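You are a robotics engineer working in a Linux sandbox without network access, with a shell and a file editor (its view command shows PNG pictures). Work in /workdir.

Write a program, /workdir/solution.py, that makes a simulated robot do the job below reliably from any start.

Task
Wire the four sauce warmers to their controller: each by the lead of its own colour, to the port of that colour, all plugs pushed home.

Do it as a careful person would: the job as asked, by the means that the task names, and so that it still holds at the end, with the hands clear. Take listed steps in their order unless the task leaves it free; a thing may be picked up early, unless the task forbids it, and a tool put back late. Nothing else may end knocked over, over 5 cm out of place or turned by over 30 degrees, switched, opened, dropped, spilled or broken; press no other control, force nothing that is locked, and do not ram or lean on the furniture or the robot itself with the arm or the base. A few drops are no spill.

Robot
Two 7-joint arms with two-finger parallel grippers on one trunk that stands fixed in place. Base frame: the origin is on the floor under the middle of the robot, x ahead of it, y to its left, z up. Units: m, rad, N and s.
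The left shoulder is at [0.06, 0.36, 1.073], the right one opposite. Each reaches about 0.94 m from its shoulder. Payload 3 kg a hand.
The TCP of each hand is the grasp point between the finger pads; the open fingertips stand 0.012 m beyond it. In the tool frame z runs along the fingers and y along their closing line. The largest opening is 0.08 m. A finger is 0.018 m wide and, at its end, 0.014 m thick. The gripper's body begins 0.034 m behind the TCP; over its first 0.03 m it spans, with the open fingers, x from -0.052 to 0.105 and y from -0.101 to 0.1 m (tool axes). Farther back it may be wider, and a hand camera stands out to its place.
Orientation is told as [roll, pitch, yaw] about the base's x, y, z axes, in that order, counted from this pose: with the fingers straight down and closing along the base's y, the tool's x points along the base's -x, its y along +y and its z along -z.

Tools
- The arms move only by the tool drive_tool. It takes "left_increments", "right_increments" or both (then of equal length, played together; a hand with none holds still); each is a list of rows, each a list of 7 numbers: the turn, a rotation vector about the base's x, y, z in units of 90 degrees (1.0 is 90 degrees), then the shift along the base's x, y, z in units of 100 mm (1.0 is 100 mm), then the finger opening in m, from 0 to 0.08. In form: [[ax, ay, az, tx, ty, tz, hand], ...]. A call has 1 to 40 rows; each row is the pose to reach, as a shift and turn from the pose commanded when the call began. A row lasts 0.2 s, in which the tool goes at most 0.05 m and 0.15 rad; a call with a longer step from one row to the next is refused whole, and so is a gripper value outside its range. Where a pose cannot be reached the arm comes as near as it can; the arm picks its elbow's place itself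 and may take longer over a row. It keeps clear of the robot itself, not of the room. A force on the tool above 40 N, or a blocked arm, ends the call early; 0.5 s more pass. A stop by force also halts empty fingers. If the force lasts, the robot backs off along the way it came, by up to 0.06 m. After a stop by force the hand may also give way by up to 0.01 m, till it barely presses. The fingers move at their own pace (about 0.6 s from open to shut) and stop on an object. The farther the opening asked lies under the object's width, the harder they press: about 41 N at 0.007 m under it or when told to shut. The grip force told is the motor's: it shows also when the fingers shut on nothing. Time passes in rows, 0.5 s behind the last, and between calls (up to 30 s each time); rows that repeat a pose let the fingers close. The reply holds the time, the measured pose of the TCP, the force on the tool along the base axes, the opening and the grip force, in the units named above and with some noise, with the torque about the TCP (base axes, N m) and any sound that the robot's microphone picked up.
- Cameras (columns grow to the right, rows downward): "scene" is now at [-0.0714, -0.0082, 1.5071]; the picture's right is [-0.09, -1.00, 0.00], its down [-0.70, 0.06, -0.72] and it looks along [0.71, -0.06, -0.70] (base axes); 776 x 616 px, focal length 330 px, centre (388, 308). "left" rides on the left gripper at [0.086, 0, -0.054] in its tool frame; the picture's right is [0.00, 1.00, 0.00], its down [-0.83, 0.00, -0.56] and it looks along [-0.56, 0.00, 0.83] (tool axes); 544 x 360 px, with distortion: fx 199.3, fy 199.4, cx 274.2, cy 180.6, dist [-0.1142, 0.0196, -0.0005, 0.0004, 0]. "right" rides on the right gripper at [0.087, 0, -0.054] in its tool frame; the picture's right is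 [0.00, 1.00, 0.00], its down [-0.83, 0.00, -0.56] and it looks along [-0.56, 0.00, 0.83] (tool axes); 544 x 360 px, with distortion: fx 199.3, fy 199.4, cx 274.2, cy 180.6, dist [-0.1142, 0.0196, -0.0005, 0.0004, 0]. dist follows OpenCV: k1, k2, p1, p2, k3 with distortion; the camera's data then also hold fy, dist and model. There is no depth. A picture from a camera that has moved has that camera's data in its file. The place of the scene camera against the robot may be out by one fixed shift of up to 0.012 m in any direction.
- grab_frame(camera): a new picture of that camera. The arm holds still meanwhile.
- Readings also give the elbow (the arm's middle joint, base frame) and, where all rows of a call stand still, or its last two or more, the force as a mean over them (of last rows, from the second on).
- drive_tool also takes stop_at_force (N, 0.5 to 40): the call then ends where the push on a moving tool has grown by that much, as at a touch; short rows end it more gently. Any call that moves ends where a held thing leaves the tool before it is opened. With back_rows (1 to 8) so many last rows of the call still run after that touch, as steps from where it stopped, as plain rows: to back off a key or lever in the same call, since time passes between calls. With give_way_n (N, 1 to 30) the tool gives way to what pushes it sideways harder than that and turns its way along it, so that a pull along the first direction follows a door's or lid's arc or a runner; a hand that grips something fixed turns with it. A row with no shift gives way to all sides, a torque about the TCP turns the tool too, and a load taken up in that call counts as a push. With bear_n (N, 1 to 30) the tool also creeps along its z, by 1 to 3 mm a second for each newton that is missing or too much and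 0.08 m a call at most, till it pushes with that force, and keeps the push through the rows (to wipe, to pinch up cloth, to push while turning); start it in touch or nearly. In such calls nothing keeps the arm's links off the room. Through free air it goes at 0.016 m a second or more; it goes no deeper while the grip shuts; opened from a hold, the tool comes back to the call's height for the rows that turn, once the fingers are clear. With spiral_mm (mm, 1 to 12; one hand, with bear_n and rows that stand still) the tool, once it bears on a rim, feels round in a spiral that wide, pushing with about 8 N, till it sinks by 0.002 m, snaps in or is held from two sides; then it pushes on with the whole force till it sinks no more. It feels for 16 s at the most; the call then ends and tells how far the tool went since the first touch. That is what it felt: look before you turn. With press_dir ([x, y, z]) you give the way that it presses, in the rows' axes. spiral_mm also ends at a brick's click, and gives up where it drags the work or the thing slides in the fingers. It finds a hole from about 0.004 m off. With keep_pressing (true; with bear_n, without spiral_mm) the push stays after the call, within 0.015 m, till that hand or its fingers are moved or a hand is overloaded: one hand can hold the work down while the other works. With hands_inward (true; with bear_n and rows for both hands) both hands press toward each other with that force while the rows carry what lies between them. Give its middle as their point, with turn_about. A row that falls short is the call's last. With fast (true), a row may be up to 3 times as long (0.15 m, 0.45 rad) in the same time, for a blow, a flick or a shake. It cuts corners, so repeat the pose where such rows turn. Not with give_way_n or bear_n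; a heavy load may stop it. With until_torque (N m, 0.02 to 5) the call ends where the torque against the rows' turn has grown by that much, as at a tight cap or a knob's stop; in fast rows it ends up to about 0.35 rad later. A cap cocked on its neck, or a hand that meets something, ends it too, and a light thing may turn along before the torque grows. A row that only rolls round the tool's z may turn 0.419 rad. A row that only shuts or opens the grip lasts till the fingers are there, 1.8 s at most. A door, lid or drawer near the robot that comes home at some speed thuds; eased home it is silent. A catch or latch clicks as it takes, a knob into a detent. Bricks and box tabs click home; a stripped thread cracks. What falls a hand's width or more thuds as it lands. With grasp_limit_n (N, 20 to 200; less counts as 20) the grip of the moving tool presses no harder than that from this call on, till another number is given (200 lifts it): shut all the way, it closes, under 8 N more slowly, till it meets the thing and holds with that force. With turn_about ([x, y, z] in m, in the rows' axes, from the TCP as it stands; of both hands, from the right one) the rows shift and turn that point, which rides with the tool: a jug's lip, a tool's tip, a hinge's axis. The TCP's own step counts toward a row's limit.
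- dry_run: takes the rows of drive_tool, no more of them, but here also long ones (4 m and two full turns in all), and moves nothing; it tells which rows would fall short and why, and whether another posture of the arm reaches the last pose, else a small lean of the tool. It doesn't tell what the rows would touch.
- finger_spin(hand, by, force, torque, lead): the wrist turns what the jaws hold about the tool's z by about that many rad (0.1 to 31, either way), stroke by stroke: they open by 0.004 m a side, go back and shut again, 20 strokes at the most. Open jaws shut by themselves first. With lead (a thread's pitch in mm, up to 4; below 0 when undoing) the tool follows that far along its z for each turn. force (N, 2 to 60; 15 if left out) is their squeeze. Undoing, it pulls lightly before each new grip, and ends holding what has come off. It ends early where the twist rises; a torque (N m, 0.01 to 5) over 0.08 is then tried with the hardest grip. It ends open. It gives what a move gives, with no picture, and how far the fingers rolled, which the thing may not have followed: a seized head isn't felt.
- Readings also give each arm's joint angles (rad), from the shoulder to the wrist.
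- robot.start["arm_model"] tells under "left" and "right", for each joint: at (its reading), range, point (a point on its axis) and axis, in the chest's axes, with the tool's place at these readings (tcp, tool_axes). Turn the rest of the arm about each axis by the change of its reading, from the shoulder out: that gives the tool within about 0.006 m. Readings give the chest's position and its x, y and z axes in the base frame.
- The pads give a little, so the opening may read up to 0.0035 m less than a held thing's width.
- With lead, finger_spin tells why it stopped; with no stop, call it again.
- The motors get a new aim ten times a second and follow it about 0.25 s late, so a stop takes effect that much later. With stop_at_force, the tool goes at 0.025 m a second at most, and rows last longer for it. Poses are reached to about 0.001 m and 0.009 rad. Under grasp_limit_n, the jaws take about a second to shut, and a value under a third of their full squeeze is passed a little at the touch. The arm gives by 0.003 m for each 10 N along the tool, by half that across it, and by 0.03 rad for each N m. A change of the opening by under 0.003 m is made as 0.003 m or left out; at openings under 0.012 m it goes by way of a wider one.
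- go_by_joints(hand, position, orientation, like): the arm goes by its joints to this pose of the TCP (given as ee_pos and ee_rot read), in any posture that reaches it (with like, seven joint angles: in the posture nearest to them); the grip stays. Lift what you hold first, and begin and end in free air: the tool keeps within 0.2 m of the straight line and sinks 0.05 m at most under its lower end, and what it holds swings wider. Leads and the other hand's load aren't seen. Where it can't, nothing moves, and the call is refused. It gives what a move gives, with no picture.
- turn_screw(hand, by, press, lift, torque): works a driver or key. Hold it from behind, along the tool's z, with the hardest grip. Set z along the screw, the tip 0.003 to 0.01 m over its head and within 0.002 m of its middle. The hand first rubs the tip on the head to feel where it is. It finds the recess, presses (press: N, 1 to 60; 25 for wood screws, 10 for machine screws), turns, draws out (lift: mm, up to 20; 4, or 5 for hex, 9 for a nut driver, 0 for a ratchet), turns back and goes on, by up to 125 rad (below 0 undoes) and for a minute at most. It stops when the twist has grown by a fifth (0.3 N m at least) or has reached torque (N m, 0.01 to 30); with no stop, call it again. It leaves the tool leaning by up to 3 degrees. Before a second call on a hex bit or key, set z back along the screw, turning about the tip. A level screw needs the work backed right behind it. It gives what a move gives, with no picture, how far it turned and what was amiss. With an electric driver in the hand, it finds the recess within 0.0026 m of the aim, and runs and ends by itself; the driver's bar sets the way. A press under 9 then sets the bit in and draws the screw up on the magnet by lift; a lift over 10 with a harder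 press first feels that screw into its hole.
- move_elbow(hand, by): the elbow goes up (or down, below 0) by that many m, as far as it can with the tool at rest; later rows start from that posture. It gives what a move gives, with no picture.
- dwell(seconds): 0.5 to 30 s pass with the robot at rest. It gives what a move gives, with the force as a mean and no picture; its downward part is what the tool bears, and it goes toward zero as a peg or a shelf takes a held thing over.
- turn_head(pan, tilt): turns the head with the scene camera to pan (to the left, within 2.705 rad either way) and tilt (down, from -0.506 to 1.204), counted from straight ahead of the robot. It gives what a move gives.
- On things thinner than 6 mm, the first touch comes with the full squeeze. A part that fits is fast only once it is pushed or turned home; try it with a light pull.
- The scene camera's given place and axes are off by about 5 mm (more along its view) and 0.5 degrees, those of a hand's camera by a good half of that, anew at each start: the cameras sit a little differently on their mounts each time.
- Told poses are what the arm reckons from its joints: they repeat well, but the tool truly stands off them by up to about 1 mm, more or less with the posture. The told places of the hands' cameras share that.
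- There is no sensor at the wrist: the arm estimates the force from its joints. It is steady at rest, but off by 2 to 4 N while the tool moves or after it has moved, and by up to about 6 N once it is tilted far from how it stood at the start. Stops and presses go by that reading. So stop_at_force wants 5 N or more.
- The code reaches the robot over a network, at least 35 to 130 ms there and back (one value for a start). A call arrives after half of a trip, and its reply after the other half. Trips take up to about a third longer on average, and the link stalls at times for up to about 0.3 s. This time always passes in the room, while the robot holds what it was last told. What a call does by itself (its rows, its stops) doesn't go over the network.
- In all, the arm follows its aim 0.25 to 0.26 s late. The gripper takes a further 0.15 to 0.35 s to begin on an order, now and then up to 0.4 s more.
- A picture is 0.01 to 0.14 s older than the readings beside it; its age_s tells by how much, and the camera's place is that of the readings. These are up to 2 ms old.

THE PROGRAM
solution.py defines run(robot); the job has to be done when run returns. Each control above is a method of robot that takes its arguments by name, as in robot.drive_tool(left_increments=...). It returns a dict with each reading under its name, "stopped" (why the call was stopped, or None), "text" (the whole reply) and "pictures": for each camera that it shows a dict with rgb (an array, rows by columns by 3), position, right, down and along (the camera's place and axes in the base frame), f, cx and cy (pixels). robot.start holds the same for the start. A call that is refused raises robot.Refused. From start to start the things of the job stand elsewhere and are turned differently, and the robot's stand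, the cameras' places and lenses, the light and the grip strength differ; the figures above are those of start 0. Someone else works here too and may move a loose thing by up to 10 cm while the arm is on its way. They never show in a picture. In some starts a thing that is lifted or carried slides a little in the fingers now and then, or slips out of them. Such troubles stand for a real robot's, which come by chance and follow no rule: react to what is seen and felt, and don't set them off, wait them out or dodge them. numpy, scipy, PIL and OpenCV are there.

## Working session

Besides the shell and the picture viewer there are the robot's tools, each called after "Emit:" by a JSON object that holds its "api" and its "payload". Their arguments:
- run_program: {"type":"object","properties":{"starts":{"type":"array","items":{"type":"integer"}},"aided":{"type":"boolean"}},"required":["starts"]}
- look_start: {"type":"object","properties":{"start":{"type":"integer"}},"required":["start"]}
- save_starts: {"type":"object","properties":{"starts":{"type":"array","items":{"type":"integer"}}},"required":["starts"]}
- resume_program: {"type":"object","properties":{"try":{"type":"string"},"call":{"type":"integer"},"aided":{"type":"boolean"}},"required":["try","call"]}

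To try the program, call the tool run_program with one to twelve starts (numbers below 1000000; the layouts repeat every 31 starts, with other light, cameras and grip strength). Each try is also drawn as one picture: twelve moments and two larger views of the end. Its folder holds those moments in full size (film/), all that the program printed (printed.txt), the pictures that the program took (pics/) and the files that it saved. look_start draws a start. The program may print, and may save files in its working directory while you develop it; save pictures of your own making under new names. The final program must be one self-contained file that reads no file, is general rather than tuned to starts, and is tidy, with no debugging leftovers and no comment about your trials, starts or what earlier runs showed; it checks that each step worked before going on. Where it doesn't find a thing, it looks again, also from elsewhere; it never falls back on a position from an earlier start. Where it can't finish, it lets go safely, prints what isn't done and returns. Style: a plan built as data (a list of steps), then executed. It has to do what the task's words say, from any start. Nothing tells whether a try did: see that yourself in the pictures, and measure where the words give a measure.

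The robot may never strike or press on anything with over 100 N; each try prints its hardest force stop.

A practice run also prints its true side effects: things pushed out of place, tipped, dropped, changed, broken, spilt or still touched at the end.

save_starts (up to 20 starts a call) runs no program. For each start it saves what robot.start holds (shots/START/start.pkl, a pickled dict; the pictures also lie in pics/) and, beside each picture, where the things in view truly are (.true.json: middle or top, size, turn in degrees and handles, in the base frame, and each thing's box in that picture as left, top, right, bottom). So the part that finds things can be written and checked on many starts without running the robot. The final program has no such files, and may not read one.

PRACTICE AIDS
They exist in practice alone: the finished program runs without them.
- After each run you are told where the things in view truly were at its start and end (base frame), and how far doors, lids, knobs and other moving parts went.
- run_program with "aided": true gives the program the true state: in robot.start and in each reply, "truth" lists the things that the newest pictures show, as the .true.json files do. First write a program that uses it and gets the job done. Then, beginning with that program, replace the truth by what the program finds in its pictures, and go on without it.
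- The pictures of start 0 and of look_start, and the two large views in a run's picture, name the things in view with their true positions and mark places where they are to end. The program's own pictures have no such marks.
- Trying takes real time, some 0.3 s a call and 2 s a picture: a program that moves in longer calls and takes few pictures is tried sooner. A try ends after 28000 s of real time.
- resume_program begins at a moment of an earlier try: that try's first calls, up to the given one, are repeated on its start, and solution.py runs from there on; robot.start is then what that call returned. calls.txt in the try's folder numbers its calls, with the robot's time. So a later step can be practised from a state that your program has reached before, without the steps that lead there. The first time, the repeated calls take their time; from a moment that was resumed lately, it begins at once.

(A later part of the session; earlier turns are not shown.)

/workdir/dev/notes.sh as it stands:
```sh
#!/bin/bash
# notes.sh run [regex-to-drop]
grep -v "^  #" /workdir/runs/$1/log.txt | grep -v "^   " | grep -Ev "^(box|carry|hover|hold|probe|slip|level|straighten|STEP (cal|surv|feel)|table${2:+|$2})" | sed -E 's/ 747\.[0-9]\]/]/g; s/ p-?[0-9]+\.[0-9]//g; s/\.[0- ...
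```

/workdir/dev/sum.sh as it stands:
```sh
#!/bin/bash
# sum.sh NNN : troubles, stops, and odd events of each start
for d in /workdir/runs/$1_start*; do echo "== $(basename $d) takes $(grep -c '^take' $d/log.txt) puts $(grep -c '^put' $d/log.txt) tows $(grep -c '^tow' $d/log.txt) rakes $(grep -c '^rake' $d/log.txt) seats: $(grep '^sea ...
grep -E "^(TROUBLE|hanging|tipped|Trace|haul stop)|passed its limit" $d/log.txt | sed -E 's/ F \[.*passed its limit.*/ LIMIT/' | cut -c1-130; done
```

Emit:
{"api": "run_program", "payload": {"starts": [64,65,67,68,70,72,73,74,75,76,77,78], "aided": true}}

```text
start 64: the program ran to its end; ended at 1146 s after 511 calls; force stops 0; side effects: none; picture: runs/046_start64/film.png
truly, at the start (base frame, m): red lead middle [0.58, -0.286, 0.742]; red plug middle [0.555, -0.137, 0.746], turned -74.0 degrees; red plug middle [0.599, -0.137, 0.746], turned 5.0 degrees; yellow lead middle [0.504, 0.263, 0.739]; yellow plug middle [0.545, 0.118, 0.746], turned -135.0 degrees; yellow plug middle [0.585, 0.136, 0.746], turned -154.0 degrees; green lead middle [0.692, -0.2, 0.742]; green plug middle [0.648, -0.056, 0.746], turned -147.0 degrees; green plug middle [0.692, -0.05, 0.746], turned 8.0 degrees; blue lead middle [0.617, 0.224, 0.742]; blue plug middle [0.67, 0.082, 0.746], turned -139.0 degrees; blue plug middle [0.709, 0.104, 0.746], turned 0.0 degrees; cream warmer middle [0.864, -0.345, 0.808], turned -99.0 degrees; pesto warmer middle [0.831, -0.196, 0.808], turned -90.0 degrees; gravy warmer middle [0.764, 0.326, 0.808], turned -90.0 degrees; curry warmer middle [0.817, 0.182, 0.808], turned -91.0 degrees
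truly, at the end (base frame, m): red lead middle [0.632, 0.167, 0.756]; red plug middle [0.686, 0.326, 0.773], turned -178.0 degrees; red plug middle [0.757, 0.026, 0.774], turned -92.0 degrees; yellow lead middle [0.707, 0.168, 0.755]; yellow plug middle [0.758, 0.07, 0.775], turned -57.0 degrees; yellow plug middle [0.738, 0.183, 0.774], turned 19.0 degrees; green lead middle [0.608, -0.13, 0.751]; green plug middle [0.754, -0.062, 0.773], turned -3.0 degrees; green plug middle [0.752, -0.196, 0.774], turned -65.0 degrees; blue lead middle [0.646, -0.175, 0.755]; blue plug middle [0.786, -0.331, 0.774], turned -171.0 degrees; blue plug middle [0.756, -0.018, 0.774], turned -139.0 degrees; gravy warmer middle [0.766, 0.325, 0.808], turned -91.0 degrees
All eight plugs are home.

start 65: the program ran to its end; ended at 1885 s after 876 calls; force stops 1, the hardest at 40 N; side effects: none; picture: runs/046_start65/film.png
truly, at the start (base frame, m): red lead middle [0.58, -0.224, 0.742]; red plug middle [0.576, -0.073, 0.746], turned -18.0 degrees; red plug middle [0.62, -0.079, 0.746], turned -3.0 degrees; yellow lead middle [0.529, 0.227, 0.717]; yellow plug middle [0.591, 0.095, 0.747], turned -56.0 degrees; yellow plug middle [0.627, 0.122, 0.747], turned -59.0 degrees; green lead middle [0.695, -0.243, 0.742]; green plug middle [0.675, -0.094, 0.746], turned -156.0 degrees; green plug middle [0.719, -0.094, 0.746], turned -1.0 degrees; blue lead middle [0.69, 0.144, 0.742]; blue plug middle [0.624, 0.008, 0.746], turned 124.0 degrees; blue plug middle [0.666, -0.005, 0.746], turned -4.0 degrees; pesto warmer middle [0.847, -0.235, 0.808], turned -84.0 degrees; cream warmer middle [0.857, -0.379, 0.808], turned -86.0 degrees
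truly, at the end (base frame, m): red lead middle [0.676, 0.129, 0.759]; red plug middle [0.772, 0.286, 0.775], turned -91.0 degrees; red plug middle [0.762, -0.028, 0.774], turned 97.0 degrees; yellow lead middle [0.625, 0.085, 0.75]; yellow plug middle [0.757, 0.015, 0.774], turned -118.0 degrees; yellow plug middle [0.781, 0.137, 0.774], turned -137.0 degrees; green lead middle [0.625, -0.194, 0.752]; green plug middle [0.772, -0.116, 0.774], turned 19.0 degrees; green plug middle [0.768, -0.244, 0.774], turned 43.0 degrees; blue lead middle [0.648, -0.233, 0.755]; blue plug middle [0.778, -0.384, 0.774], turned 149.0 degrees; blue plug middle [0.767, -0.073, 0.774], turned -137.0 degrees
Trouble in the step wire: no plug is home in the red warmer.
All eight plugs are home.

start 67: the program ran to its end; ended at 1350 s after 616 calls; force stops 0; side effects: none; picture: runs/046_start67/film.png
truly, at the start (base frame, m): red lead middle [0.599, -0.232, 0.743]; red plug middle [0.594, -0.072, 0.746], turned 36.0 degrees; red plug middle [0.623, -0.095, 0.746], turned 9.0 degrees; yellow lead middle [0.641, 0.227, 0.742]; yellow plug middle [0.695, 0.085, 0.746], turned 121.0 degrees; yellow plug middle [0.733, 0.108, 0.746], turned -174.0 degrees; green lead middle [0.662, -0.169, 0.743]; green plug middle [0.671, -0.02, 0.746], turned -177.0 degrees; green plug middle [0.715, -0.027, 0.746], turned 129.0 degrees; blue lead middle [0.668, 0.318, 0.743]; blue plug middle [0.67, 0.16, 0.748], turned 1.0 degrees; blue plug middle [0.725, 0.183, 0.746], turned -97.0 degrees; cream warmer middle [0.869, -0.267, 0.808], turned -107.0 degrees; pesto warmer middle [0.829, -0.082, 0.808], turned -88.0 degrees; curry warmer middle [0.837, 0.284, 0.808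], turned -83.0 degrees; gravy warmer middle [0.86, 0.435, 0.808], turned -90.0 degrees
truly, at the end (base frame, m): red lead middle [0.675, 0.261, 0.755]; red plug middle [0.78, 0.435, 0.774], turned 90.0 degrees; red plug middle [0.77, 0.114, 0.774], turned -67.0 degrees; yellow lead middle [0.618, 0.216, 0.75]; yellow plug middle [0.766, 0.157, 0.774], turned -86.0 degrees; yellow plug middle [0.759, 0.274, 0.774], turned -134.0 degrees; green lead middle [0.626, -0.022, 0.751]; green plug middle [0.75, -0.086, 0.773], turned -1.0 degrees; green plug middle [0.778, 0.025, 0.774], turned -33.0 degrees; blue lead middle [0.658, -0.084, 0.754]; blue plug middle [0.793, -0.243, 0.774], turned 157.0 degrees; blue plug middle [0.774, 0.069, 0.774], turned 167.0 degrees
All eight plugs are home.

start 68: the program ran to its end; ended at 1098 s after 504 calls; force stops 0; side effects: none; picture: runs/046_start68/film.png
truly, at the start (base frame, m): red lead middle [0.592, -0.252, 0.742]; red plug middle [0.576, -0.102, 0.746], turned -77.0 degrees; red plug middle [0.62, -0.104, 0.746], turned 2.0 degrees; yellow lead middle [0.654, 0.337, 0.742]; yellow plug middle [0.601, 0.195, 0.746], turned 169.0 degrees; yellow plug middle [0.644, 0.186, 0.746], turned -47.0 degrees; green lead middle [0.704, -0.143, 0.742]; green plug middle [0.657, 0.001, 0.746], turned -146.0 degrees; green plug middle [0.701, 0.008, 0.746], turned 10.0 degrees; blue lead middle [0.734, 0.261, 0.742]; blue plug middle [0.682, 0.119, 0.746], turned 180.0 degrees; blue plug middle [0.725, 0.11, 0.746], turned -41.0 degrees; pesto warmer middle [0.834, -0.15, 0.808], turned -87.0 degrees; cream warmer middle [0.887, -0.296, 0.808], turned -93.0 degrees; curry warmer middle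 [0.839, 0.239, 0.808], turned -94.0 degrees; warmer controller middle [0.829, 0.05, 0.771], turned -86.0 degrees
truly, at the end (base frame, m): red lead middle [0.705, 0.231, 0.765]; red plug middle [0.846, 0.372, 0.773], turned 108.0 degrees; red plug middle [0.754, 0.066, 0.774], turned -85.0 degrees; yellow lead middle [0.61, 0.186, 0.75]; yellow plug middle [0.75, 0.11, 0.774], turned -155.0 degrees; yellow plug middle [0.76, 0.244, 0.774], turned 140.0 degrees; green lead middle [0.613, -0.095, 0.751]; green plug middle [0.761, -0.022, 0.773], turned 8.0 degrees; green plug middle [0.754, -0.154, 0.774], turned -16.0 degrees; blue lead middle [0.659, -0.145, 0.756]; blue plug middle [0.808, -0.292, 0.774], turned -156.0 degrees; blue plug middle [0.757, 0.022, 0.774], turned -95.0 degrees
All eight plugs are home.

start 70: the program ran to its end; ended at 2455 s after 1259 calls; force stops 0; side effects: none; picture: runs/046_start70/film.png
truly, at the start (base frame, m): red lead middle [0.551, -0.364, 0.742]; red plug middle [0.53, -0.215, 0.746], turned -75.0 degrees; red plug middle [0.574, -0.215, 0.746], turned 4.0 degrees; yellow lead middle [0.545, 0.156, 0.742]; yellow plug middle [0.543, 0.004, 0.746], turned 48.0 degrees; yellow plug middle [0.586, 0.012, 0.746], turned 100.0 degrees; green lead middle [0.625, -0.258, 0.742]; green plug middle [0.569, -0.115, 0.746], turned 107.0 degrees; green plug middle [0.613, -0.113, 0.746], turned 74.0 degrees; blue lead middle [0.626, 0.128, 0.742]; blue plug middle [0.653, -0.018, 0.746], turned -52.0 degrees; blue plug middle [0.696, -0.008, 0.746], turned 106.0 degrees; curry warmer middle [0.815, 0.08, 0.808], turned -96.0 degrees; gravy warmer middle [0.829, 0.243, 0.808], turned -81.0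 degrees; pesto warmer middle [0.767, -0.302, 0.808], turned -92.0 degrees
truly, at the end (base frame, m): red lead middle [0.595, -0.207, 0.769]; red plug middle [0.679, -0.294, 0.746], turned -96.0 degrees; red plug middle [0.727, -0.087, 0.774], turned -93.0 degrees; yellow lead middle [0.587, 0.028, 0.751]; yellow plug middle [0.726, -0.043, 0.774], turned -116.0 degrees; yellow plug middle [0.736, 0.088, 0.774], turned 136.0 degrees; green lead middle [0.565, -0.228, 0.752]; green plug middle [0.729, -0.175, 0.774], turned 31.0 degrees; green plug middle [0.688, -0.3, 0.774], turned -9.0 degrees; blue lead middle [0.554, -0.131, 0.745]; blue plug middle [0.638, -0.246, 0.747], turned -25.0 degrees; blue plug middle [0.728, -0.131, 0.773], turned -159.0 degrees
Trouble in the step wire: no plug is home in the blue warmer.
Trouble in the step wire: no plug is home in the red warmer.
Trouble in the step inspect: the right arm fell short.
Trouble in the step connect: no plug is home in the blue warmer.
abort troubles

start 72: the program ran to its end; ended at 1388 s after 629 calls; force stops 0; side effects: none; picture: runs/046_start72/film.png
truly, at the start (base frame, m): red lead middle [0.641, -0.267, 0.742]; red plug middle [0.622, -0.118, 0.746], turned -76.0 degrees; red plug middle [0.666, -0.119, 0.746], turned 3.0 degrees; yellow lead middle [0.705, 0.184, 0.743]; yellow plug middle [0.603, 0.072, 0.746], turned -132.0 degrees; yellow plug middle [0.639, 0.049, 0.746], turned -124.0 degrees; green lead middle [0.689, -0.373, 0.742]; green plug middle [0.681, -0.223, 0.746], turned -161.0 degrees; green plug middle [0.725, -0.227, 0.746], turned -6.0 degrees; blue lead middle [0.734, 0.114, 0.743]; blue plug middle [0.691, -0.028, 0.746],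 turned 168.0 degrees; blue plug middle [0.724, -0.037, 0.746], turned 149.0 degrees; gravy warmer middle [0.866, 0.238, 0.808], turned -93.0 degrees; curry warmer middle [0.877, 0.082, 0.808], turned -90.0 degrees; warmer controller middle [0.831, -0.103, 0.771], turned -91.0 degrees
truly, at the end (base frame, m): red lead middle [0.693, 0.045, 0.761]; red plug middle [0.787, 0.242, 0.774], turned -95.0 degrees; red plug middle [0.757, -0.078, 0.774], turned -92.0 degrees; yellow lead middle [0.635, 0.047, 0.75]; yellow plug middle [0.758, -0.035, 0.774], turned -121.0 degrees; yellow plug middle [0.798, 0.082, 0.774], turned -152.0 degrees; green lead middle [0.682, -0.164, 0.769]; green plug middle [0.777, -0.288, 0.774], turned -77.0 degrees; blue lead middle [0.685, -0.194, 0.76]; blue plug middle [0.754, -0.419, 0.774], turned -47.0 degrees; blue plug middle [0.755, -0.122, 0.774], turned -93.0 degrees; cream warmer middle [0.828, -0.451, 0.808], turned -113.0 degrees
All eight plugs are home.

start 73: the program ran to its end; ended at 1579 s after 827 calls; force stops 0; side effects: sw red lead a on the floor; sw red lead b on the floor; picture: runs/046_start73/film.png
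truly, at the start (base frame, m): red lead middle [0.641, -0.188, 0.742]; red plug middle [0.609, -0.041, 0.746], turned -71.0 degrees; red plug middle [0.653, -0.038, 0.746], turned 8.0 degrees; yellow lead middle [0.673, 0.248, 0.742]; yellow plug middle [0.711, 0.114, 0.746], turned 69.0 degrees; yellow plug middle [0.755, 0.117, 0.746], turned 110.0 degrees; green lead middle [0.757, -0.18, 0.742]; green plug middle [0.712, -0.049, 0.746], turned 171.0 degrees; green plug middle [0.75, -0.027, 0.746], turned 102.0 degrees; blue lead middle [0.717, 0.411, 0.742]; blue plug middle [0.701, 0.267, 0.746], turned 73.0 degrees; blue plug middle [0.744, 0.26, 0.746], turned 86.0 degrees; gravy warmer middle [0.836, 0.453, 0.808], turned -79.0 degrees; curry warmer middle [0.846, 0.282, 0.808], turned -85.0 degrees; pesto warmer middle [0.86, -0.09, 0.808], turned -90.0 degrees; cream warmer middle [0.852, -0.226, 0.808], turned -94.0 degrees
truly, at the end (base frame, m): red lead middle [0.578, -0.384, 0.004]; red plug middle [0.378, -0.368, 0.01], turned 11.0 degrees; red plug middle [0.561, -0.548, 0.009], turned 24.0 degrees; yellow lead middle [0.719, 0.263, 0.756]; yellow plug middle [0.793, 0.167, 0.774], turned -29.0 degrees; yellow plug middle [0.767, 0.275, 0.774], turned 44.0 degrees; green lead middle [0.647, -0.041, 0.752]; green plug middle [0.781, -0.09, 0.774], turned -12.0 degrees; green plug middle [0.782, 0.035, 0.774], turned -57.0 degrees; blue lead middle [0.653, -0.068, 0.755]; blue plug middle [0.773, -0.22, 0.774], turned -130.0 degrees; blue plug middle [0.786, 0.079, 0.774], turned -118.0 degrees; gravy warmer middle [0.836, 0.453, 0.808], turned -79.0 degrees
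Trouble in the step wire: no plug is home in the red port.
abort troubles

start 74: the program ran to its end; ended at 1111 s after 518 calls; force stops 0; side effects: none; picture: runs/046_start74/film.png
truly, at the start (base frame, m): red lead middle [0.639, -0.091, 0.742]; red plug middle [0.655, 0.043, 0.746], turned 127.0 degrees; red plug middle [0.699, 0.05, 0.746], turned 63.0 degrees; yellow lead middle [0.526, 0.247, 0.742]; yellow plug middle [0.542, 0.097, 0.746], turned -173.0 degrees; yellow plug middle [0.584, 0.108, 0.746], turned -157.0 degrees; green lead middle [0.667, -0.23, 0.742]; green plug middle [0.67, -0.079, 0.746], turned 178.0 degrees; green plug middle [0.713, -0.087, 0.746], turned -10.0 degrees; blue lead middle [0.6, 0.314, 0.742]; blue plug middle [0.65, 0.172, 0.746], turned -140.0 degrees; blue plug middle [0.689, 0.192, 0.746], turned -1.0 degrees; pesto warmer middle [0.813, -0.132, 0.808], turned -89.0 degrees; warmer controller middle [0.804, 0.043, 0.771], turned -88.0 degrees; cream warmer middle [0.865, -0.283, 0.808], turned -90.0 degrees
truly, at the end (base frame, m): red lead middle [0.666, 0.21, 0.757]; red plug middle [0.731, 0.385, 0.774], turned -65.0 degrees; red plug middle [0.729, 0.063, 0.774], turned -67.0 degrees; yellow lead middle [0.592, 0.179, 0.751]; yellow plug middle [0.728, 0.107, 0.774], turned -128.0 degrees; yellow plug middle [0.746, 0.239, 0.774], turned 178.0 degrees; green lead middle [0.594, -0.092, 0.752]; green plug middle [0.734, -0.134, 0.774], turned 27.0 degrees; green plug middle [0.732, -0.025, 0.774], turned -54.0 degrees; blue lead middle [0.633, -0.144, 0.755]; blue plug middle [0.786, -0.283, 0.774], turned -116.0 degrees; blue plug middle [0.73, 0.018, 0.774], turned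 -114.0 degrees; gravy warmer middle [0.81, 0.385, 0.808], turned -90.0 degrees
All eight plugs are home.

start 75: the program ran to its end; ended at 1225 s after 552 calls; force stops 0; side effects: none; picture: runs/046_start75/film.png
truly, at the start (base frame, m): red lead middle [0.587, -0.099, 0.742]; red plug middle [0.615, 0.049, 0.746], turned -94.0 degrees; red plug middle [0.656, 0.034, 0.746], turned -15.0 degrees; yellow lead middle [0.591, 0.294, 0.742]; yellow plug middle [0.531, 0.155, 0.746], turned 166.0 degrees; yellow plug middle [0.573, 0.144, 0.746], turned -50.0 degrees; green lead middle [0.669, -0.218, 0.742]; green plug middle [0.639, -0.07, 0.746], turned -152.0 degrees; green plug middle [0.683, -0.067, 0.746], turned 3.0 degrees; blue lead middle [0.707, 0.313, 0.742]; blue plug middle [0.632, 0.181, 0.746], turned 171.0 degrees; blue plug middle [0.673, 0.166, 0.746], turned -50.0 degrees; pesto warmer middle [0.792, -0.146, 0.808], turned -86.0 degrees; cream warmer middle [0.815, -0.312, 0.808], turned -121.0 degrees; gravy warmer middle [0.866, 0.398, 0.808], turned -68.0 degrees; curry warmer middle [0.865, 0.235, 0.808], turned -79.0 degrees
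truly, at the end (base frame, m): red lead middle [0.651, 0.208, 0.757]; red plug middle [0.792, 0.369, 0.774], turned 111.0 degrees; red plug middle [0.719, 0.069, 0.774], turned -89.0 degrees; yellow lead middle [0.615, 0.189, 0.751]; yellow plug middle [0.723, 0.113, 0.774], turned -154.0 degrees; yellow plug middle [0.787, 0.22, 0.774], turned -154.0 degrees; green lead middle [0.576, -0.089, 0.752]; green plug middle [0.713, -0.152, 0.774], turned -39.0 degrees; green plug middle [0.711, -0.018, 0.774], turned 10.0 degrees; blue lead middle [0.607, -0.113, 0.754]; blue plug middle [0.748, -0.27, 0.774], turned -126.0 degrees; blue plug middle [0.715, 0.025, 0.774], turned -133.0 degrees; cream warmer middle [0.815, -0.312, 0.808], turned -121.0 degrees
All eight plugs are home.

start 76: the program ran to its end; ended at 1272 s after 565 calls; force stops 1, the hardest at 40 N; side effects: none; picture: runs/046_start76/film.png
truly, at the start (base frame, m): red lead middle [0.588, -0.176, 0.742]; red plug middle [0.653, -0.04, 0.746], turned -109.0 degrees; red plug middle [0.689, -0.064, 0.746], turned -30.0 degrees; yellow lead middle [0.519, 0.17, 0.741]; yellow plug middle [0.557, 0.023, 0.746], turned -157.0 degrees; yellow plug middle [0.597, 0.041, 0.746], turned -154.0 degrees; green lead middle [0.664, -0.377, 0.742]; green plug middle [0.655, -0.226, 0.746], turned -161.0 degrees; green plug middle [0.699, -0.23, 0.746], turned -5.0 degrees; blue lead middle [0.627, 0.181, 0.742]; blue plug middle [0.646, 0.031, 0.746], turned -153.0 degrees; blue plug middle [0.688, 0.043, 0.746], turned -14.0 degrees; pesto warmer middle [0.813, -0.234, 0.808], turned -89.0 degrees; curry warmer middle [0.799, 0.148, 0.808], turned -84.0 degrees; gravy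 warmer middle [0.797, 0.304, 0.808], turned -76.0 degrees; warmer controller middle [0.845, -0.047, 0.771], turned -87.0 degrees
truly, at the end (base frame, m): red lead middle [0.655, 0.086, 0.759]; red plug middle [0.72, 0.285, 0.774], turned -76.0 degrees; red plug middle [0.77, -0.029, 0.774], turned -61.0 degrees; yellow lead middle [0.603, 0.049, 0.75]; yellow plug middle [0.768, 0.015, 0.774], turned -174.0 degrees; yellow plug middle [0.72, 0.139, 0.774], turned -170.0 degrees; green lead middle [0.612, -0.167, 0.751]; green plug middle [0.775, -0.117, 0.774], turned -80.0 degrees; green plug middle [0.736, -0.236, 0.773], turned 24.0 degrees; blue lead middle [0.681, -0.237, 0.755]; blue plug middle [0.837, -0.382, 0.774], turned -108.0 degrees; blue plug middle [0.772, -0.073, 0.774], turned 123.0 degrees; gravy warmer middle [0.797, 0.304, 0.808], turned -76.0 degrees
All eight plugs are home.

start 77: the program ran to its end; ended at 1458 s after 678 calls; force stops 0; side effects: none; picture: runs/046_start77/film.png
truly, at the start (base frame, m): red lead middle [0.674, -0.158, 0.743]; red plug middle [0.609, -0.036, 0.746], turned -151.0 degrees; red plug middle [0.641, -0.001, 0.746], turned 168.0 degrees; yellow lead middle [0.59, 0.301, 0.742]; yellow plug middle [0.533, 0.161, 0.746], turned 167.0 degrees; yellow plug middle [0.575, 0.15, 0.746], turned -49.0 degrees; green lead middle [0.645, -0.293, 0.742]; green plug middle [0.627, -0.144, 0.746], turned -76.0 degrees; green plug middle [0.678, -0.144, 0.746], turned 3.0 degrees; blue lead middle [0.733, 0.318, 0.742]; blue plug middle [0.7, 0.18, 0.746], turned 86.0 degrees; blue plug middle [0.742, 0.165, 0.746], turned 77.0 degrees; gravy warmer middle [0.832, 0.33, 0.808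], turned -91.0 degrees; pesto warmer middle [0.805, -0.199, 0.808], turned -95.0 degrees; curry warmer middle [0.846, 0.193, 0.808], turned -87.0 degrees
truly, at the end (base frame, m): red lead middle [0.642, 0.154, 0.752]; red plug middle [0.753, 0.331, 0.774], turned 172.0 degrees; red plug middle [0.735, 0.018, 0.774], turned -87.0 degrees; yellow lead middle [0.606, 0.136, 0.75]; yellow plug middle [0.733, 0.062, 0.774], turned -151.0 degrees; yellow plug middle [0.767, 0.189, 0.774], turned -121.0 degrees; green lead middle [0.587, -0.122, 0.751]; green plug middle [0.74, -0.07, 0.773], turned -8.0 degrees; green plug middle [0.726, -0.191, 0.773], turned 43.0 degrees; blue lead middle [0.657, -0.202, 0.756]; blue plug middle [0.819, -0.333, 0.774], turned -98.0 degrees; blue plug middle [0.738, -0.027, 0.774], turned 148.0 degrees; gravy warmer middle [0.832, 0.33, 0.808], turned -91.0 degrees
All eight plugs are home.

start 78: the program ran to its end; ended at 1271 s after 564 calls; force stops 1, the hardest at 40 N; side effects: none; picture: runs/046_start78/film.png
truly, at the start (base frame, m): red lead middle [0.603, -0.103, 0.755]; red plug middle [0.616, 0.041, 0.746], turned -3.0 degrees; red plug middle [0.653, 0.04, 0.746], turned -22.0 degrees; yellow lead middle [0.587, 0.348, 0.743]; yellow plug middle [0.532, 0.206, 0.746], turned 118.0 degrees; yellow plug middle [0.575, 0.197, 0.746], turned -114.0 degrees; green lead middle [0.681, -0.218, 0.742]; green plug middle [0.644, -0.073, 0.746], turned -122.0 degrees; green plug middle [0.686, -0.067, 0.746], turned 117.0 degrees; blue lead middle [0.629, 0.297, 0.743]; blue plug middle [0.633, 0.15, 0.746], turned -163.0 degrees; blue plug middle [0.677, 0.151, 0.746], turned 175.0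 degrees; curry warmer middle [0.841, 0.226, 0.808], turned -84.0 degrees; pesto warmer middle [0.8, -0.139, 0.808], turned -96.0 degrees; cream warmer middle [0.809, -0.29, 0.808], turned -102.0 degrees; gravy warmer middle [0.864, 0.402, 0.808], turned -61.0 degrees
truly, at the end (base frame, m): red lead middle [0.665, 0.218, 0.762]; red plug middle [0.795, 0.363, 0.774], turned 127.0 degrees; red plug middle [0.708, 0.069, 0.774], turned -92.0 degrees; yellow lead middle [0.597, 0.193, 0.75]; yellow plug middle [0.71, 0.113, 0.774], turned -108.0 degrees; yellow plug middle [0.766, 0.218, 0.774], turned 152.0 degrees; green lead middle [0.575, -0.09, 0.752]; green plug middle [0.721, -0.131, 0.774], turned 51.0 degrees; green plug middle [0.704, -0.019, 0.774], turned 11.0 degrees; blue lead middle [0.593, -0.119, 0.763]; blue plug middle [0.706, 0.025, 0.774], turned -91.0 degrees; blue plug middle [0.731, -0.273, 0.774], turned -102.0 degrees; cream warmer middle [0.809, -0.289, 0.808], turned -102.0 degrees
All eight plugs are home.
```

```bash
cd /workdir/dev; ./sum.sh 046 | cut -c1-110 | awk '!seen[substr($0,1,38)]++ || /^==/' ; ./notes.sh 046_start73 seat | sed -n 1,18p
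```

```text
== 046_start64 takes 12 puts 4 tows 0 rakes 0 seats: 1.6 1.3 1.3 1.1 1.0 1.3 1.5 2.0 
== 046_start65 takes 27 puts 19 tows 0 rakes 0 seats: 0.8 1.0 0.7 2.7 1.1 1.2 0.0? 0.8 
  #750 [1616.8 4s] l2 [0.6347, -0.1132, 0.7563] [-0.005, -0.297, -0.782] LIMIT
== 046_start67 takes 17 puts 9 tows 0 rakes 0 seats: 1.2 1.0 1.2 0.6 2.0 1.1 1.4 0.9 
== 046_start68 takes 12 puts 4 tows 0 rakes 0 seats: 1.4 1.5 1.1 0.6 1.5 1.3 1.1 1.8 
== 046_start70 takes 34 puts 28 tows 0 rakes 0 seats: 1.2 1.2 0.8 0.9 1.5 0.9 1.1 0.0? 
hanging None @683 p131
TROUBLE found no loose red plug @683 p131
hanging None @706 p138
TROUBLE found no loose red plug @706 p138
hanging None @729 p145
TROUBLE found no loose red plug @729 p145
hanging None @752 p152
TROUBLE found no loose red plug @752 p152
hanging None @775 p159
TROUBLE found no loose red plug @775 p159
hanging None @798 p166
TROUBLE found no loose red plug @798 p166
hanging None @821 p173
TROUBLE found no loose red plug @821 p173
hanging None @845 p180
TROUBLE found no loose red plug @845 p180
hanging None @868 p187
TROUBLE found no loose red plug @868 p187
hanging None @891 p194
TROUBLE found no loose red plug @891 p194
hanging None @915 p201
TROUBLE found no loose red plug @915 p201
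hanging None @1236 p263
TROUBLE found no loose red plug @1236 p263
hanging None @1259 p270
TROUBLE found no loose red plug @1259 p270
== 046_start72 takes 17 puts 7 tows 0 rakes 1 seats: 2.1 0.6 1.6 1.6 2.6 1.7 1.9 1.5 
TROUBLE there is no room behind the red plug @458 p85
haul stop [-0.4 -2.4 -9.4] 0.0119 @475 p89
TROUBLE the left hand or its lead is caught @476 p89
haul stop [-2.4 -2.  -4.8] 0.0119 @477 p89
haul stop [ 1.6 -1.2 -2.3] 0.0119 @479 p89
haul stop [ 3.4 -0.2 -3.4] 0.0119 @480 p89
TROUBLE the left arm fell short @501 p93
haul stop [ 4.  -7.1 -3.4] 0.0119 @542 p101
haul stop [ 7.2 -8.6 -5.1] 0.0119 @543 p101
haul stop [ 4.7 -5.6 -3.2] 0.0119 @546 p101
haul stop [  9.5 -10.3  -4.9] 0.0119 @547 p101
== 046_start73 takes 14 puts 8 tows 0 rakes 0 seats: 1.6 1.1 0.7 1.0 0.6 2.0 2.0 0.0? 
hanging None @505 p100
TROUBLE found no loose red plug @505 p100
hanging None @529 p108
TROUBLE found no loose red plug @529 p108
hanging None @553 p116
TROUBLE found no loose red plug @553 p116
hanging None @577 p124
TROUBLE found no loose red plug @577 p124
hanging None @602 p132
TROUBLE found no loose red plug @602 p132
hanging None @626 p140
TROUBLE found no loose red plug @626 p140
hanging None @650 p148
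TROUBLE found no loose red plug @650 p148
hanging None @674 p156
TROUBLE found no loose red plug @674 p156
hanging None @699 p164
TROUBLE found no loose red plug @699 p164
hanging None @723 p172
TROUBLE found no loose red plug @723 p172
hanging None @747 p180
TROUBLE found no loose red plug @747 p180
hanging None @803 p195
TROUBLE found no loose red plug @803 p195
hanging None @827 p203
TROUBLE found no loose red plug @827 p203
== 046_start74 takes 13 puts 4 tows 0 rakes 1 seats: 1.8 0.7 0.8 0.7 1.9 1.5 1.8 1.1 
== 046_start75 takes 14 puts 6 tows 0 rakes 0 seats: 1.1 1.0 1.2 1.0 1.9 1.7 1.4 1.0 
== 046_start76 takes 14 puts 6 tows 0 rakes 0 seats: 1.7 1.1 0.9 0.3 2.6 1.3 1.5 1.1 
  #321 [730.8 3s] r14 [0.8285, -0.3805, 0.7816] [0.035, -0.333, -0.188] LIMIT
== 046_start77 takes 19 puts 11 tows 0 rakes 0 seats: 1.5 1.8 1.1 1.2 2.5 1.9 1.8 0.9 
== 046_start78 takes 14 puts 5 tows 1 rakes 0 seats: 1.6 1.5 1.3 0.7 2.4 1.8 1.7 1.0 
  #504 [1158.0 14s] l14 [0.7896, 0.3589, 0.7824] [0.0, -0.288, 0.52] LIMIT
STEP set_aside yellow @33 p12
set aside left yellow[753 118 746] y275 yellow[710 114 746] y274 @38 p14
take yellow[710 113 746] y274 0.8313 left G(a0 u0.00 t0.30 r0.23 c1 e0) @42 p15
hoisted P[574. 321. 1440.] y-86 t0.30 r-0.00 [-1 0 0] @53 p16
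put yellow[723. 729 746] y86 0.0000 0.0000 @60 p16
set aside left yellow[575 697 746] y99 yellow[722 729 746] y90 @74 p20
STEP set_aside red @74 p20
set aside right red[652. -37 746] y94 red[608 -40 746] y93 @74 p20
take red[608 -39 746] y93 0.1947 right G(a0 u0.00 t0.30 r0.00 c1 e0) @78 p21
hoisted P[562. -259. 1440.] y93 t0.30 r0.00 [0 -0 1] @89 p22
put red[723. -530 746] y-86 0.0000 0.0000 @96 p22
set aside right red[631 -488 746] y258 red[724 -531 746] y260 @107 p24
STEP free_lead green @107 p24
pinned None -0.5100 @107 p24
STEP free_lead blue @107 p24
pinned None -0.5100 @107 p24
STEP wire green @107 p24
fetch the green warmer green[749 -26 746] y120 green[712. -48 746] y121 | way green[712. -48 746] y121 @110 p25
```

```bash
cd /workdir/dev; ./notes.sh 046_start73 seat | sed -n 19,56p; python3 seq.py 046_start73:0:100:15
```

```text
take green[712. -48 746] y121 0.8720 right G(a0 u0.00 t0.15 r-0.23 c1 e0) @111 p25
put green[684. -20 746] y86 0.0000 0.0000 @118 p26
fetch the green warmer green[750 -23 746] y132 green[683 -19 746] y108 | way @131 p29
take green[750 -23 746] y132 1.6488 right G(a0 u3.14 t0.30 r0.23 c1 e0) @132 p29
put green[658. -80 746] y86 0.0000 0.0000 @139 p30
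fetch the green warmer green[689. -50 746] y114 green[648 -44 746] y132 | way @152 p33
take green[689. -50 746] y114 1.4037 right G(a-5 u0.22 t0.30 r0.00 c5 e0) @153 p33
fetch the green port green[614 -19 746] y131 | way @195 p40
take green[614 -19 746] y131 0.5012 right G(a0 u0.00 t0.30 r0.00 c1 e0) @196 p40
STEP wire blue @225 p44
fetch the blue port blue[744 259 746] y262 blue[701 265 746] y261 | way blue[701 265 746] y261 @234 p47
take blue[701 265 746] y261 0.4950 left G(a0 u0.00 t0.15 r0.23 c1 e0) @235 p47
put blue[645. 146. 746] y-29 0.0000 0.0000 @242 p48
fetch the blue port blue[751 251 746] y325 blue[644 146 746] y322 | way blue[644 146 746] y322 @255 p51
take blue[644 147 746] y321 0.0000 left G(a0 u0.00 t0.30 r0.00 c1 e0) @258 p52
put blue[645. 101. 746] y-57 0.0000 0.0000 @265 p53
fetch the blue port blue[752 251 746] y330 blue[644 101 746] y303 | way @279 p56
take blue[752 251 746] y330 0.3450 left G(a0 u0.00 t0.30 r0.23 c1 e0) @280 p56
fetch the blue warmer blue[661. 39 746] y298 | way @320 p63
take blue[661. 39 746] y298 0.4166 right G(a0 u0.00 t0.30 r0.00 c1 e0) @323 p63
STEP wire yellow @353 p67
fetch the yellow port yellow[723 730 746] y89 yellow[575 697 746] y99 | way yellow[575 697 746] y99 @365 p72
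take yellow[576. 699. 746] y98 0.2189 left G(a0 u0.00 t0.30 r0.00 c1 e0) @368 p73
put yellow[645. 715 746] y86 0.0000 0.0000 @375 p74
fetch the yellow port yellow[723 729 746] y89 yellow[643 715 746] y79 yellow[638 695 746] y71 | way @389 p77
take yellow[723 729 746] y89 0.1398 left G(a0 u0.00 t0.30 r0.00 c1 e0) @390 p77
fetch the yellow warmer yellow[622 596 746] y124 | way @429 p84
take yellow[622 596 746] y124 0.5306 left G(a0 u-0.22 t0.30 r0.00 c1 e0) @430 p84
STEP wire red @459 p88
fetch the red port red[632 -489 746] y259 red[725 -531 746] y258 | way @467 p91
take red[632 -489 746] y259 1.3000 right G(a0 u0.00 t0.30 r0.00 c1 e0) @468 p91
put red[619. -230 746] y-57 0.0480 0.0000 @475 p92
hanging None @505 p100
TROUBLE found no loose red plug @505 p100
hanging None @529 p108
TROUBLE found no loose red plug @529 p108
hanging None @553 p116
TROUBLE found no loose red plug @553 p116
```

View /workdir/dev/a.png

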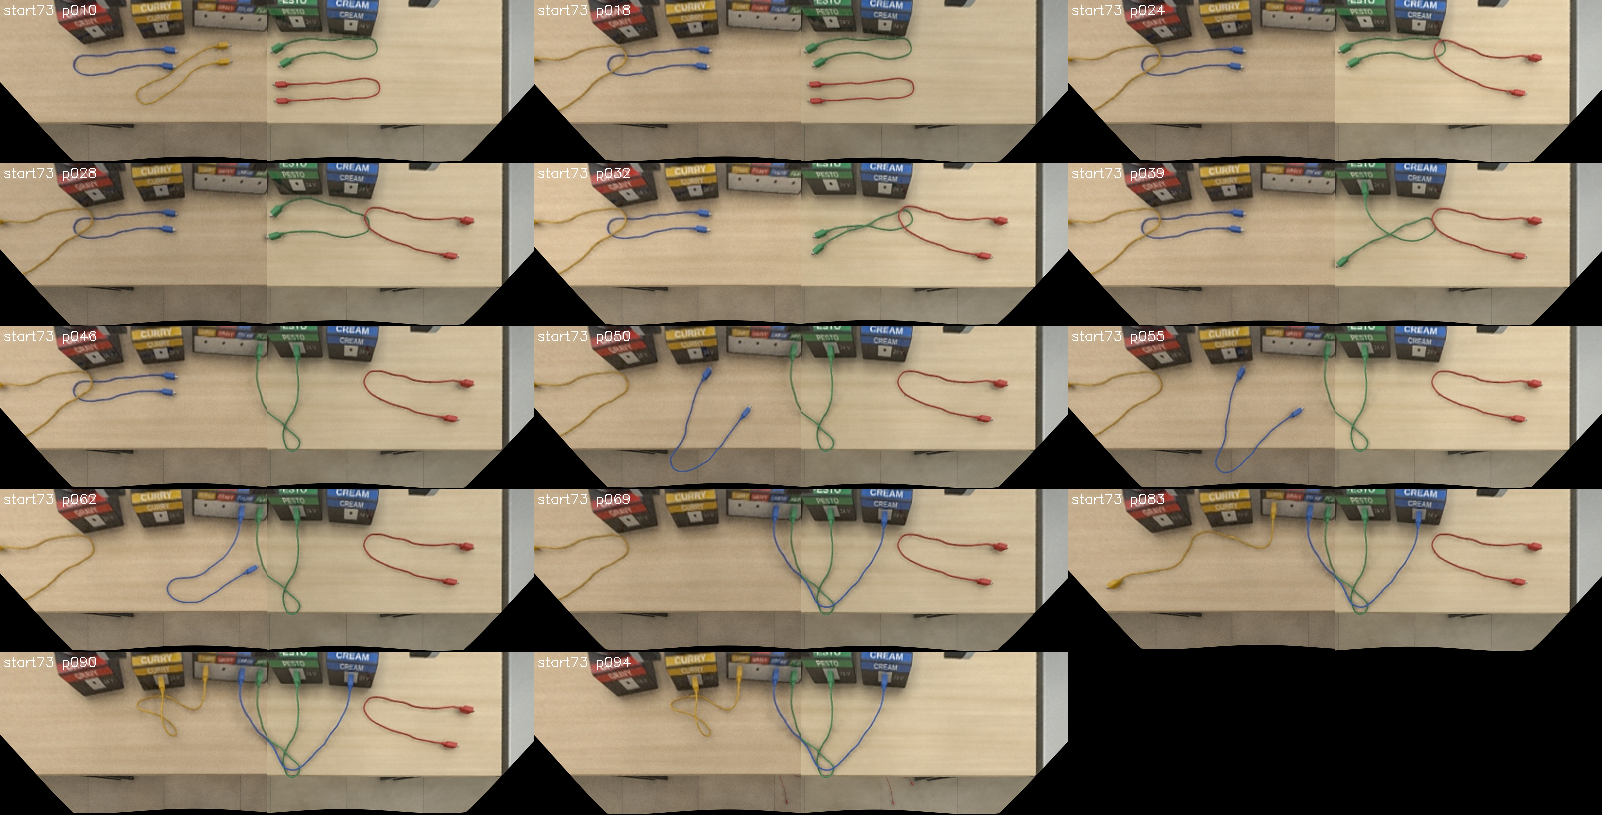

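```bash
cd /workdir/dev; ./notes.sh 046_start70 'seat|hanging|TROUBLE found' | sed -n '/STEP wire blue/,/STEP inspect/p' | awk 'NR<16 || /STEP|red/' | cut -c1-130| head -42; python3 seq.py 046_start70:40:130:9 046_start65:80:190:6
```

```text
STEP wire blue @185 p38
fetch the blue port blue[696 -8 747. ] y291 blue[653 -18 747. ] y289 | way blue[653 -18 747. ] y289 @193 p41
take blue[653 -18 747. ] y289 0.1800 left G(a0 u0.00 t0.30 r0.12 c1 e0) @195 p41
put blue[601. -93 747. ] y-86 0.0000 0.0000 @202 p42
fetch the blue port blue[696 -8 747. ] y290 blue[600 -93 747. ] y276 | way @216 p45
take blue[696 -8 747. ] y290 0.5543 right G(a0 u0.00 t0.15 r0.23 c1 e0) @217 p45
fetch the blue warmer blue[602 -149 747. ] y305 | way @256 p52
take blue[602 -149 747. ] y305 0.0000 right G(a0 u0.00 t0.30 r0.00 c1 e0) @257 p52
put blue[588. -154 747. ] y-57 0.0220 0.0053 @264 p53
fetch the blue warmer blue[588 -155 747. ] y303 | way @278 p56
take blue[588 -155 747. ] y303 0.0000 right G(a0 u0.00 t0.30 r0.00 c1 e0) @279 p56
put blue[588. -154 747. ] y-57 0.0220 0.0000 @286 p57
fetch the blue warmer blue[587 -156 747. ] y303 | way @300 p60
take blue[587 -156 747. ] y303 0.0000 right G(a0 u0.00 t0.30 r0.00 c1 e0) @301 p60
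put blue[588. -154 747. ] y-57 0.0220 0.0000 @308 p61
STEP TROUBLE no plug is home in the blue warmer @512 p97
STEP wire yellow @512 p97
STEP wire red @593 p111
fetch the red port red[583 -724 747. ] y253 red[683 -741 747. ] y254 | way @605 p116
take red[583 -724 747. ] y253 0.2895 right G(a0 u0.00 t0.30 r0.00 c1 e0) @606 p116
fetch the red warmer red[713 -534 747. ] y285 | way @646 p123
take red[713 -534 747. ] y285 1.5475 right G(a0 u0.00 t0.30 r0.00 c1 e0) @647 p123
put red[588. -244 747. ] y-29 0.0220 0.0042 @654 p124
STEP TROUBLE no plug is home in the red warmer @915 p201
STEP inspect the green port @915 p201
```

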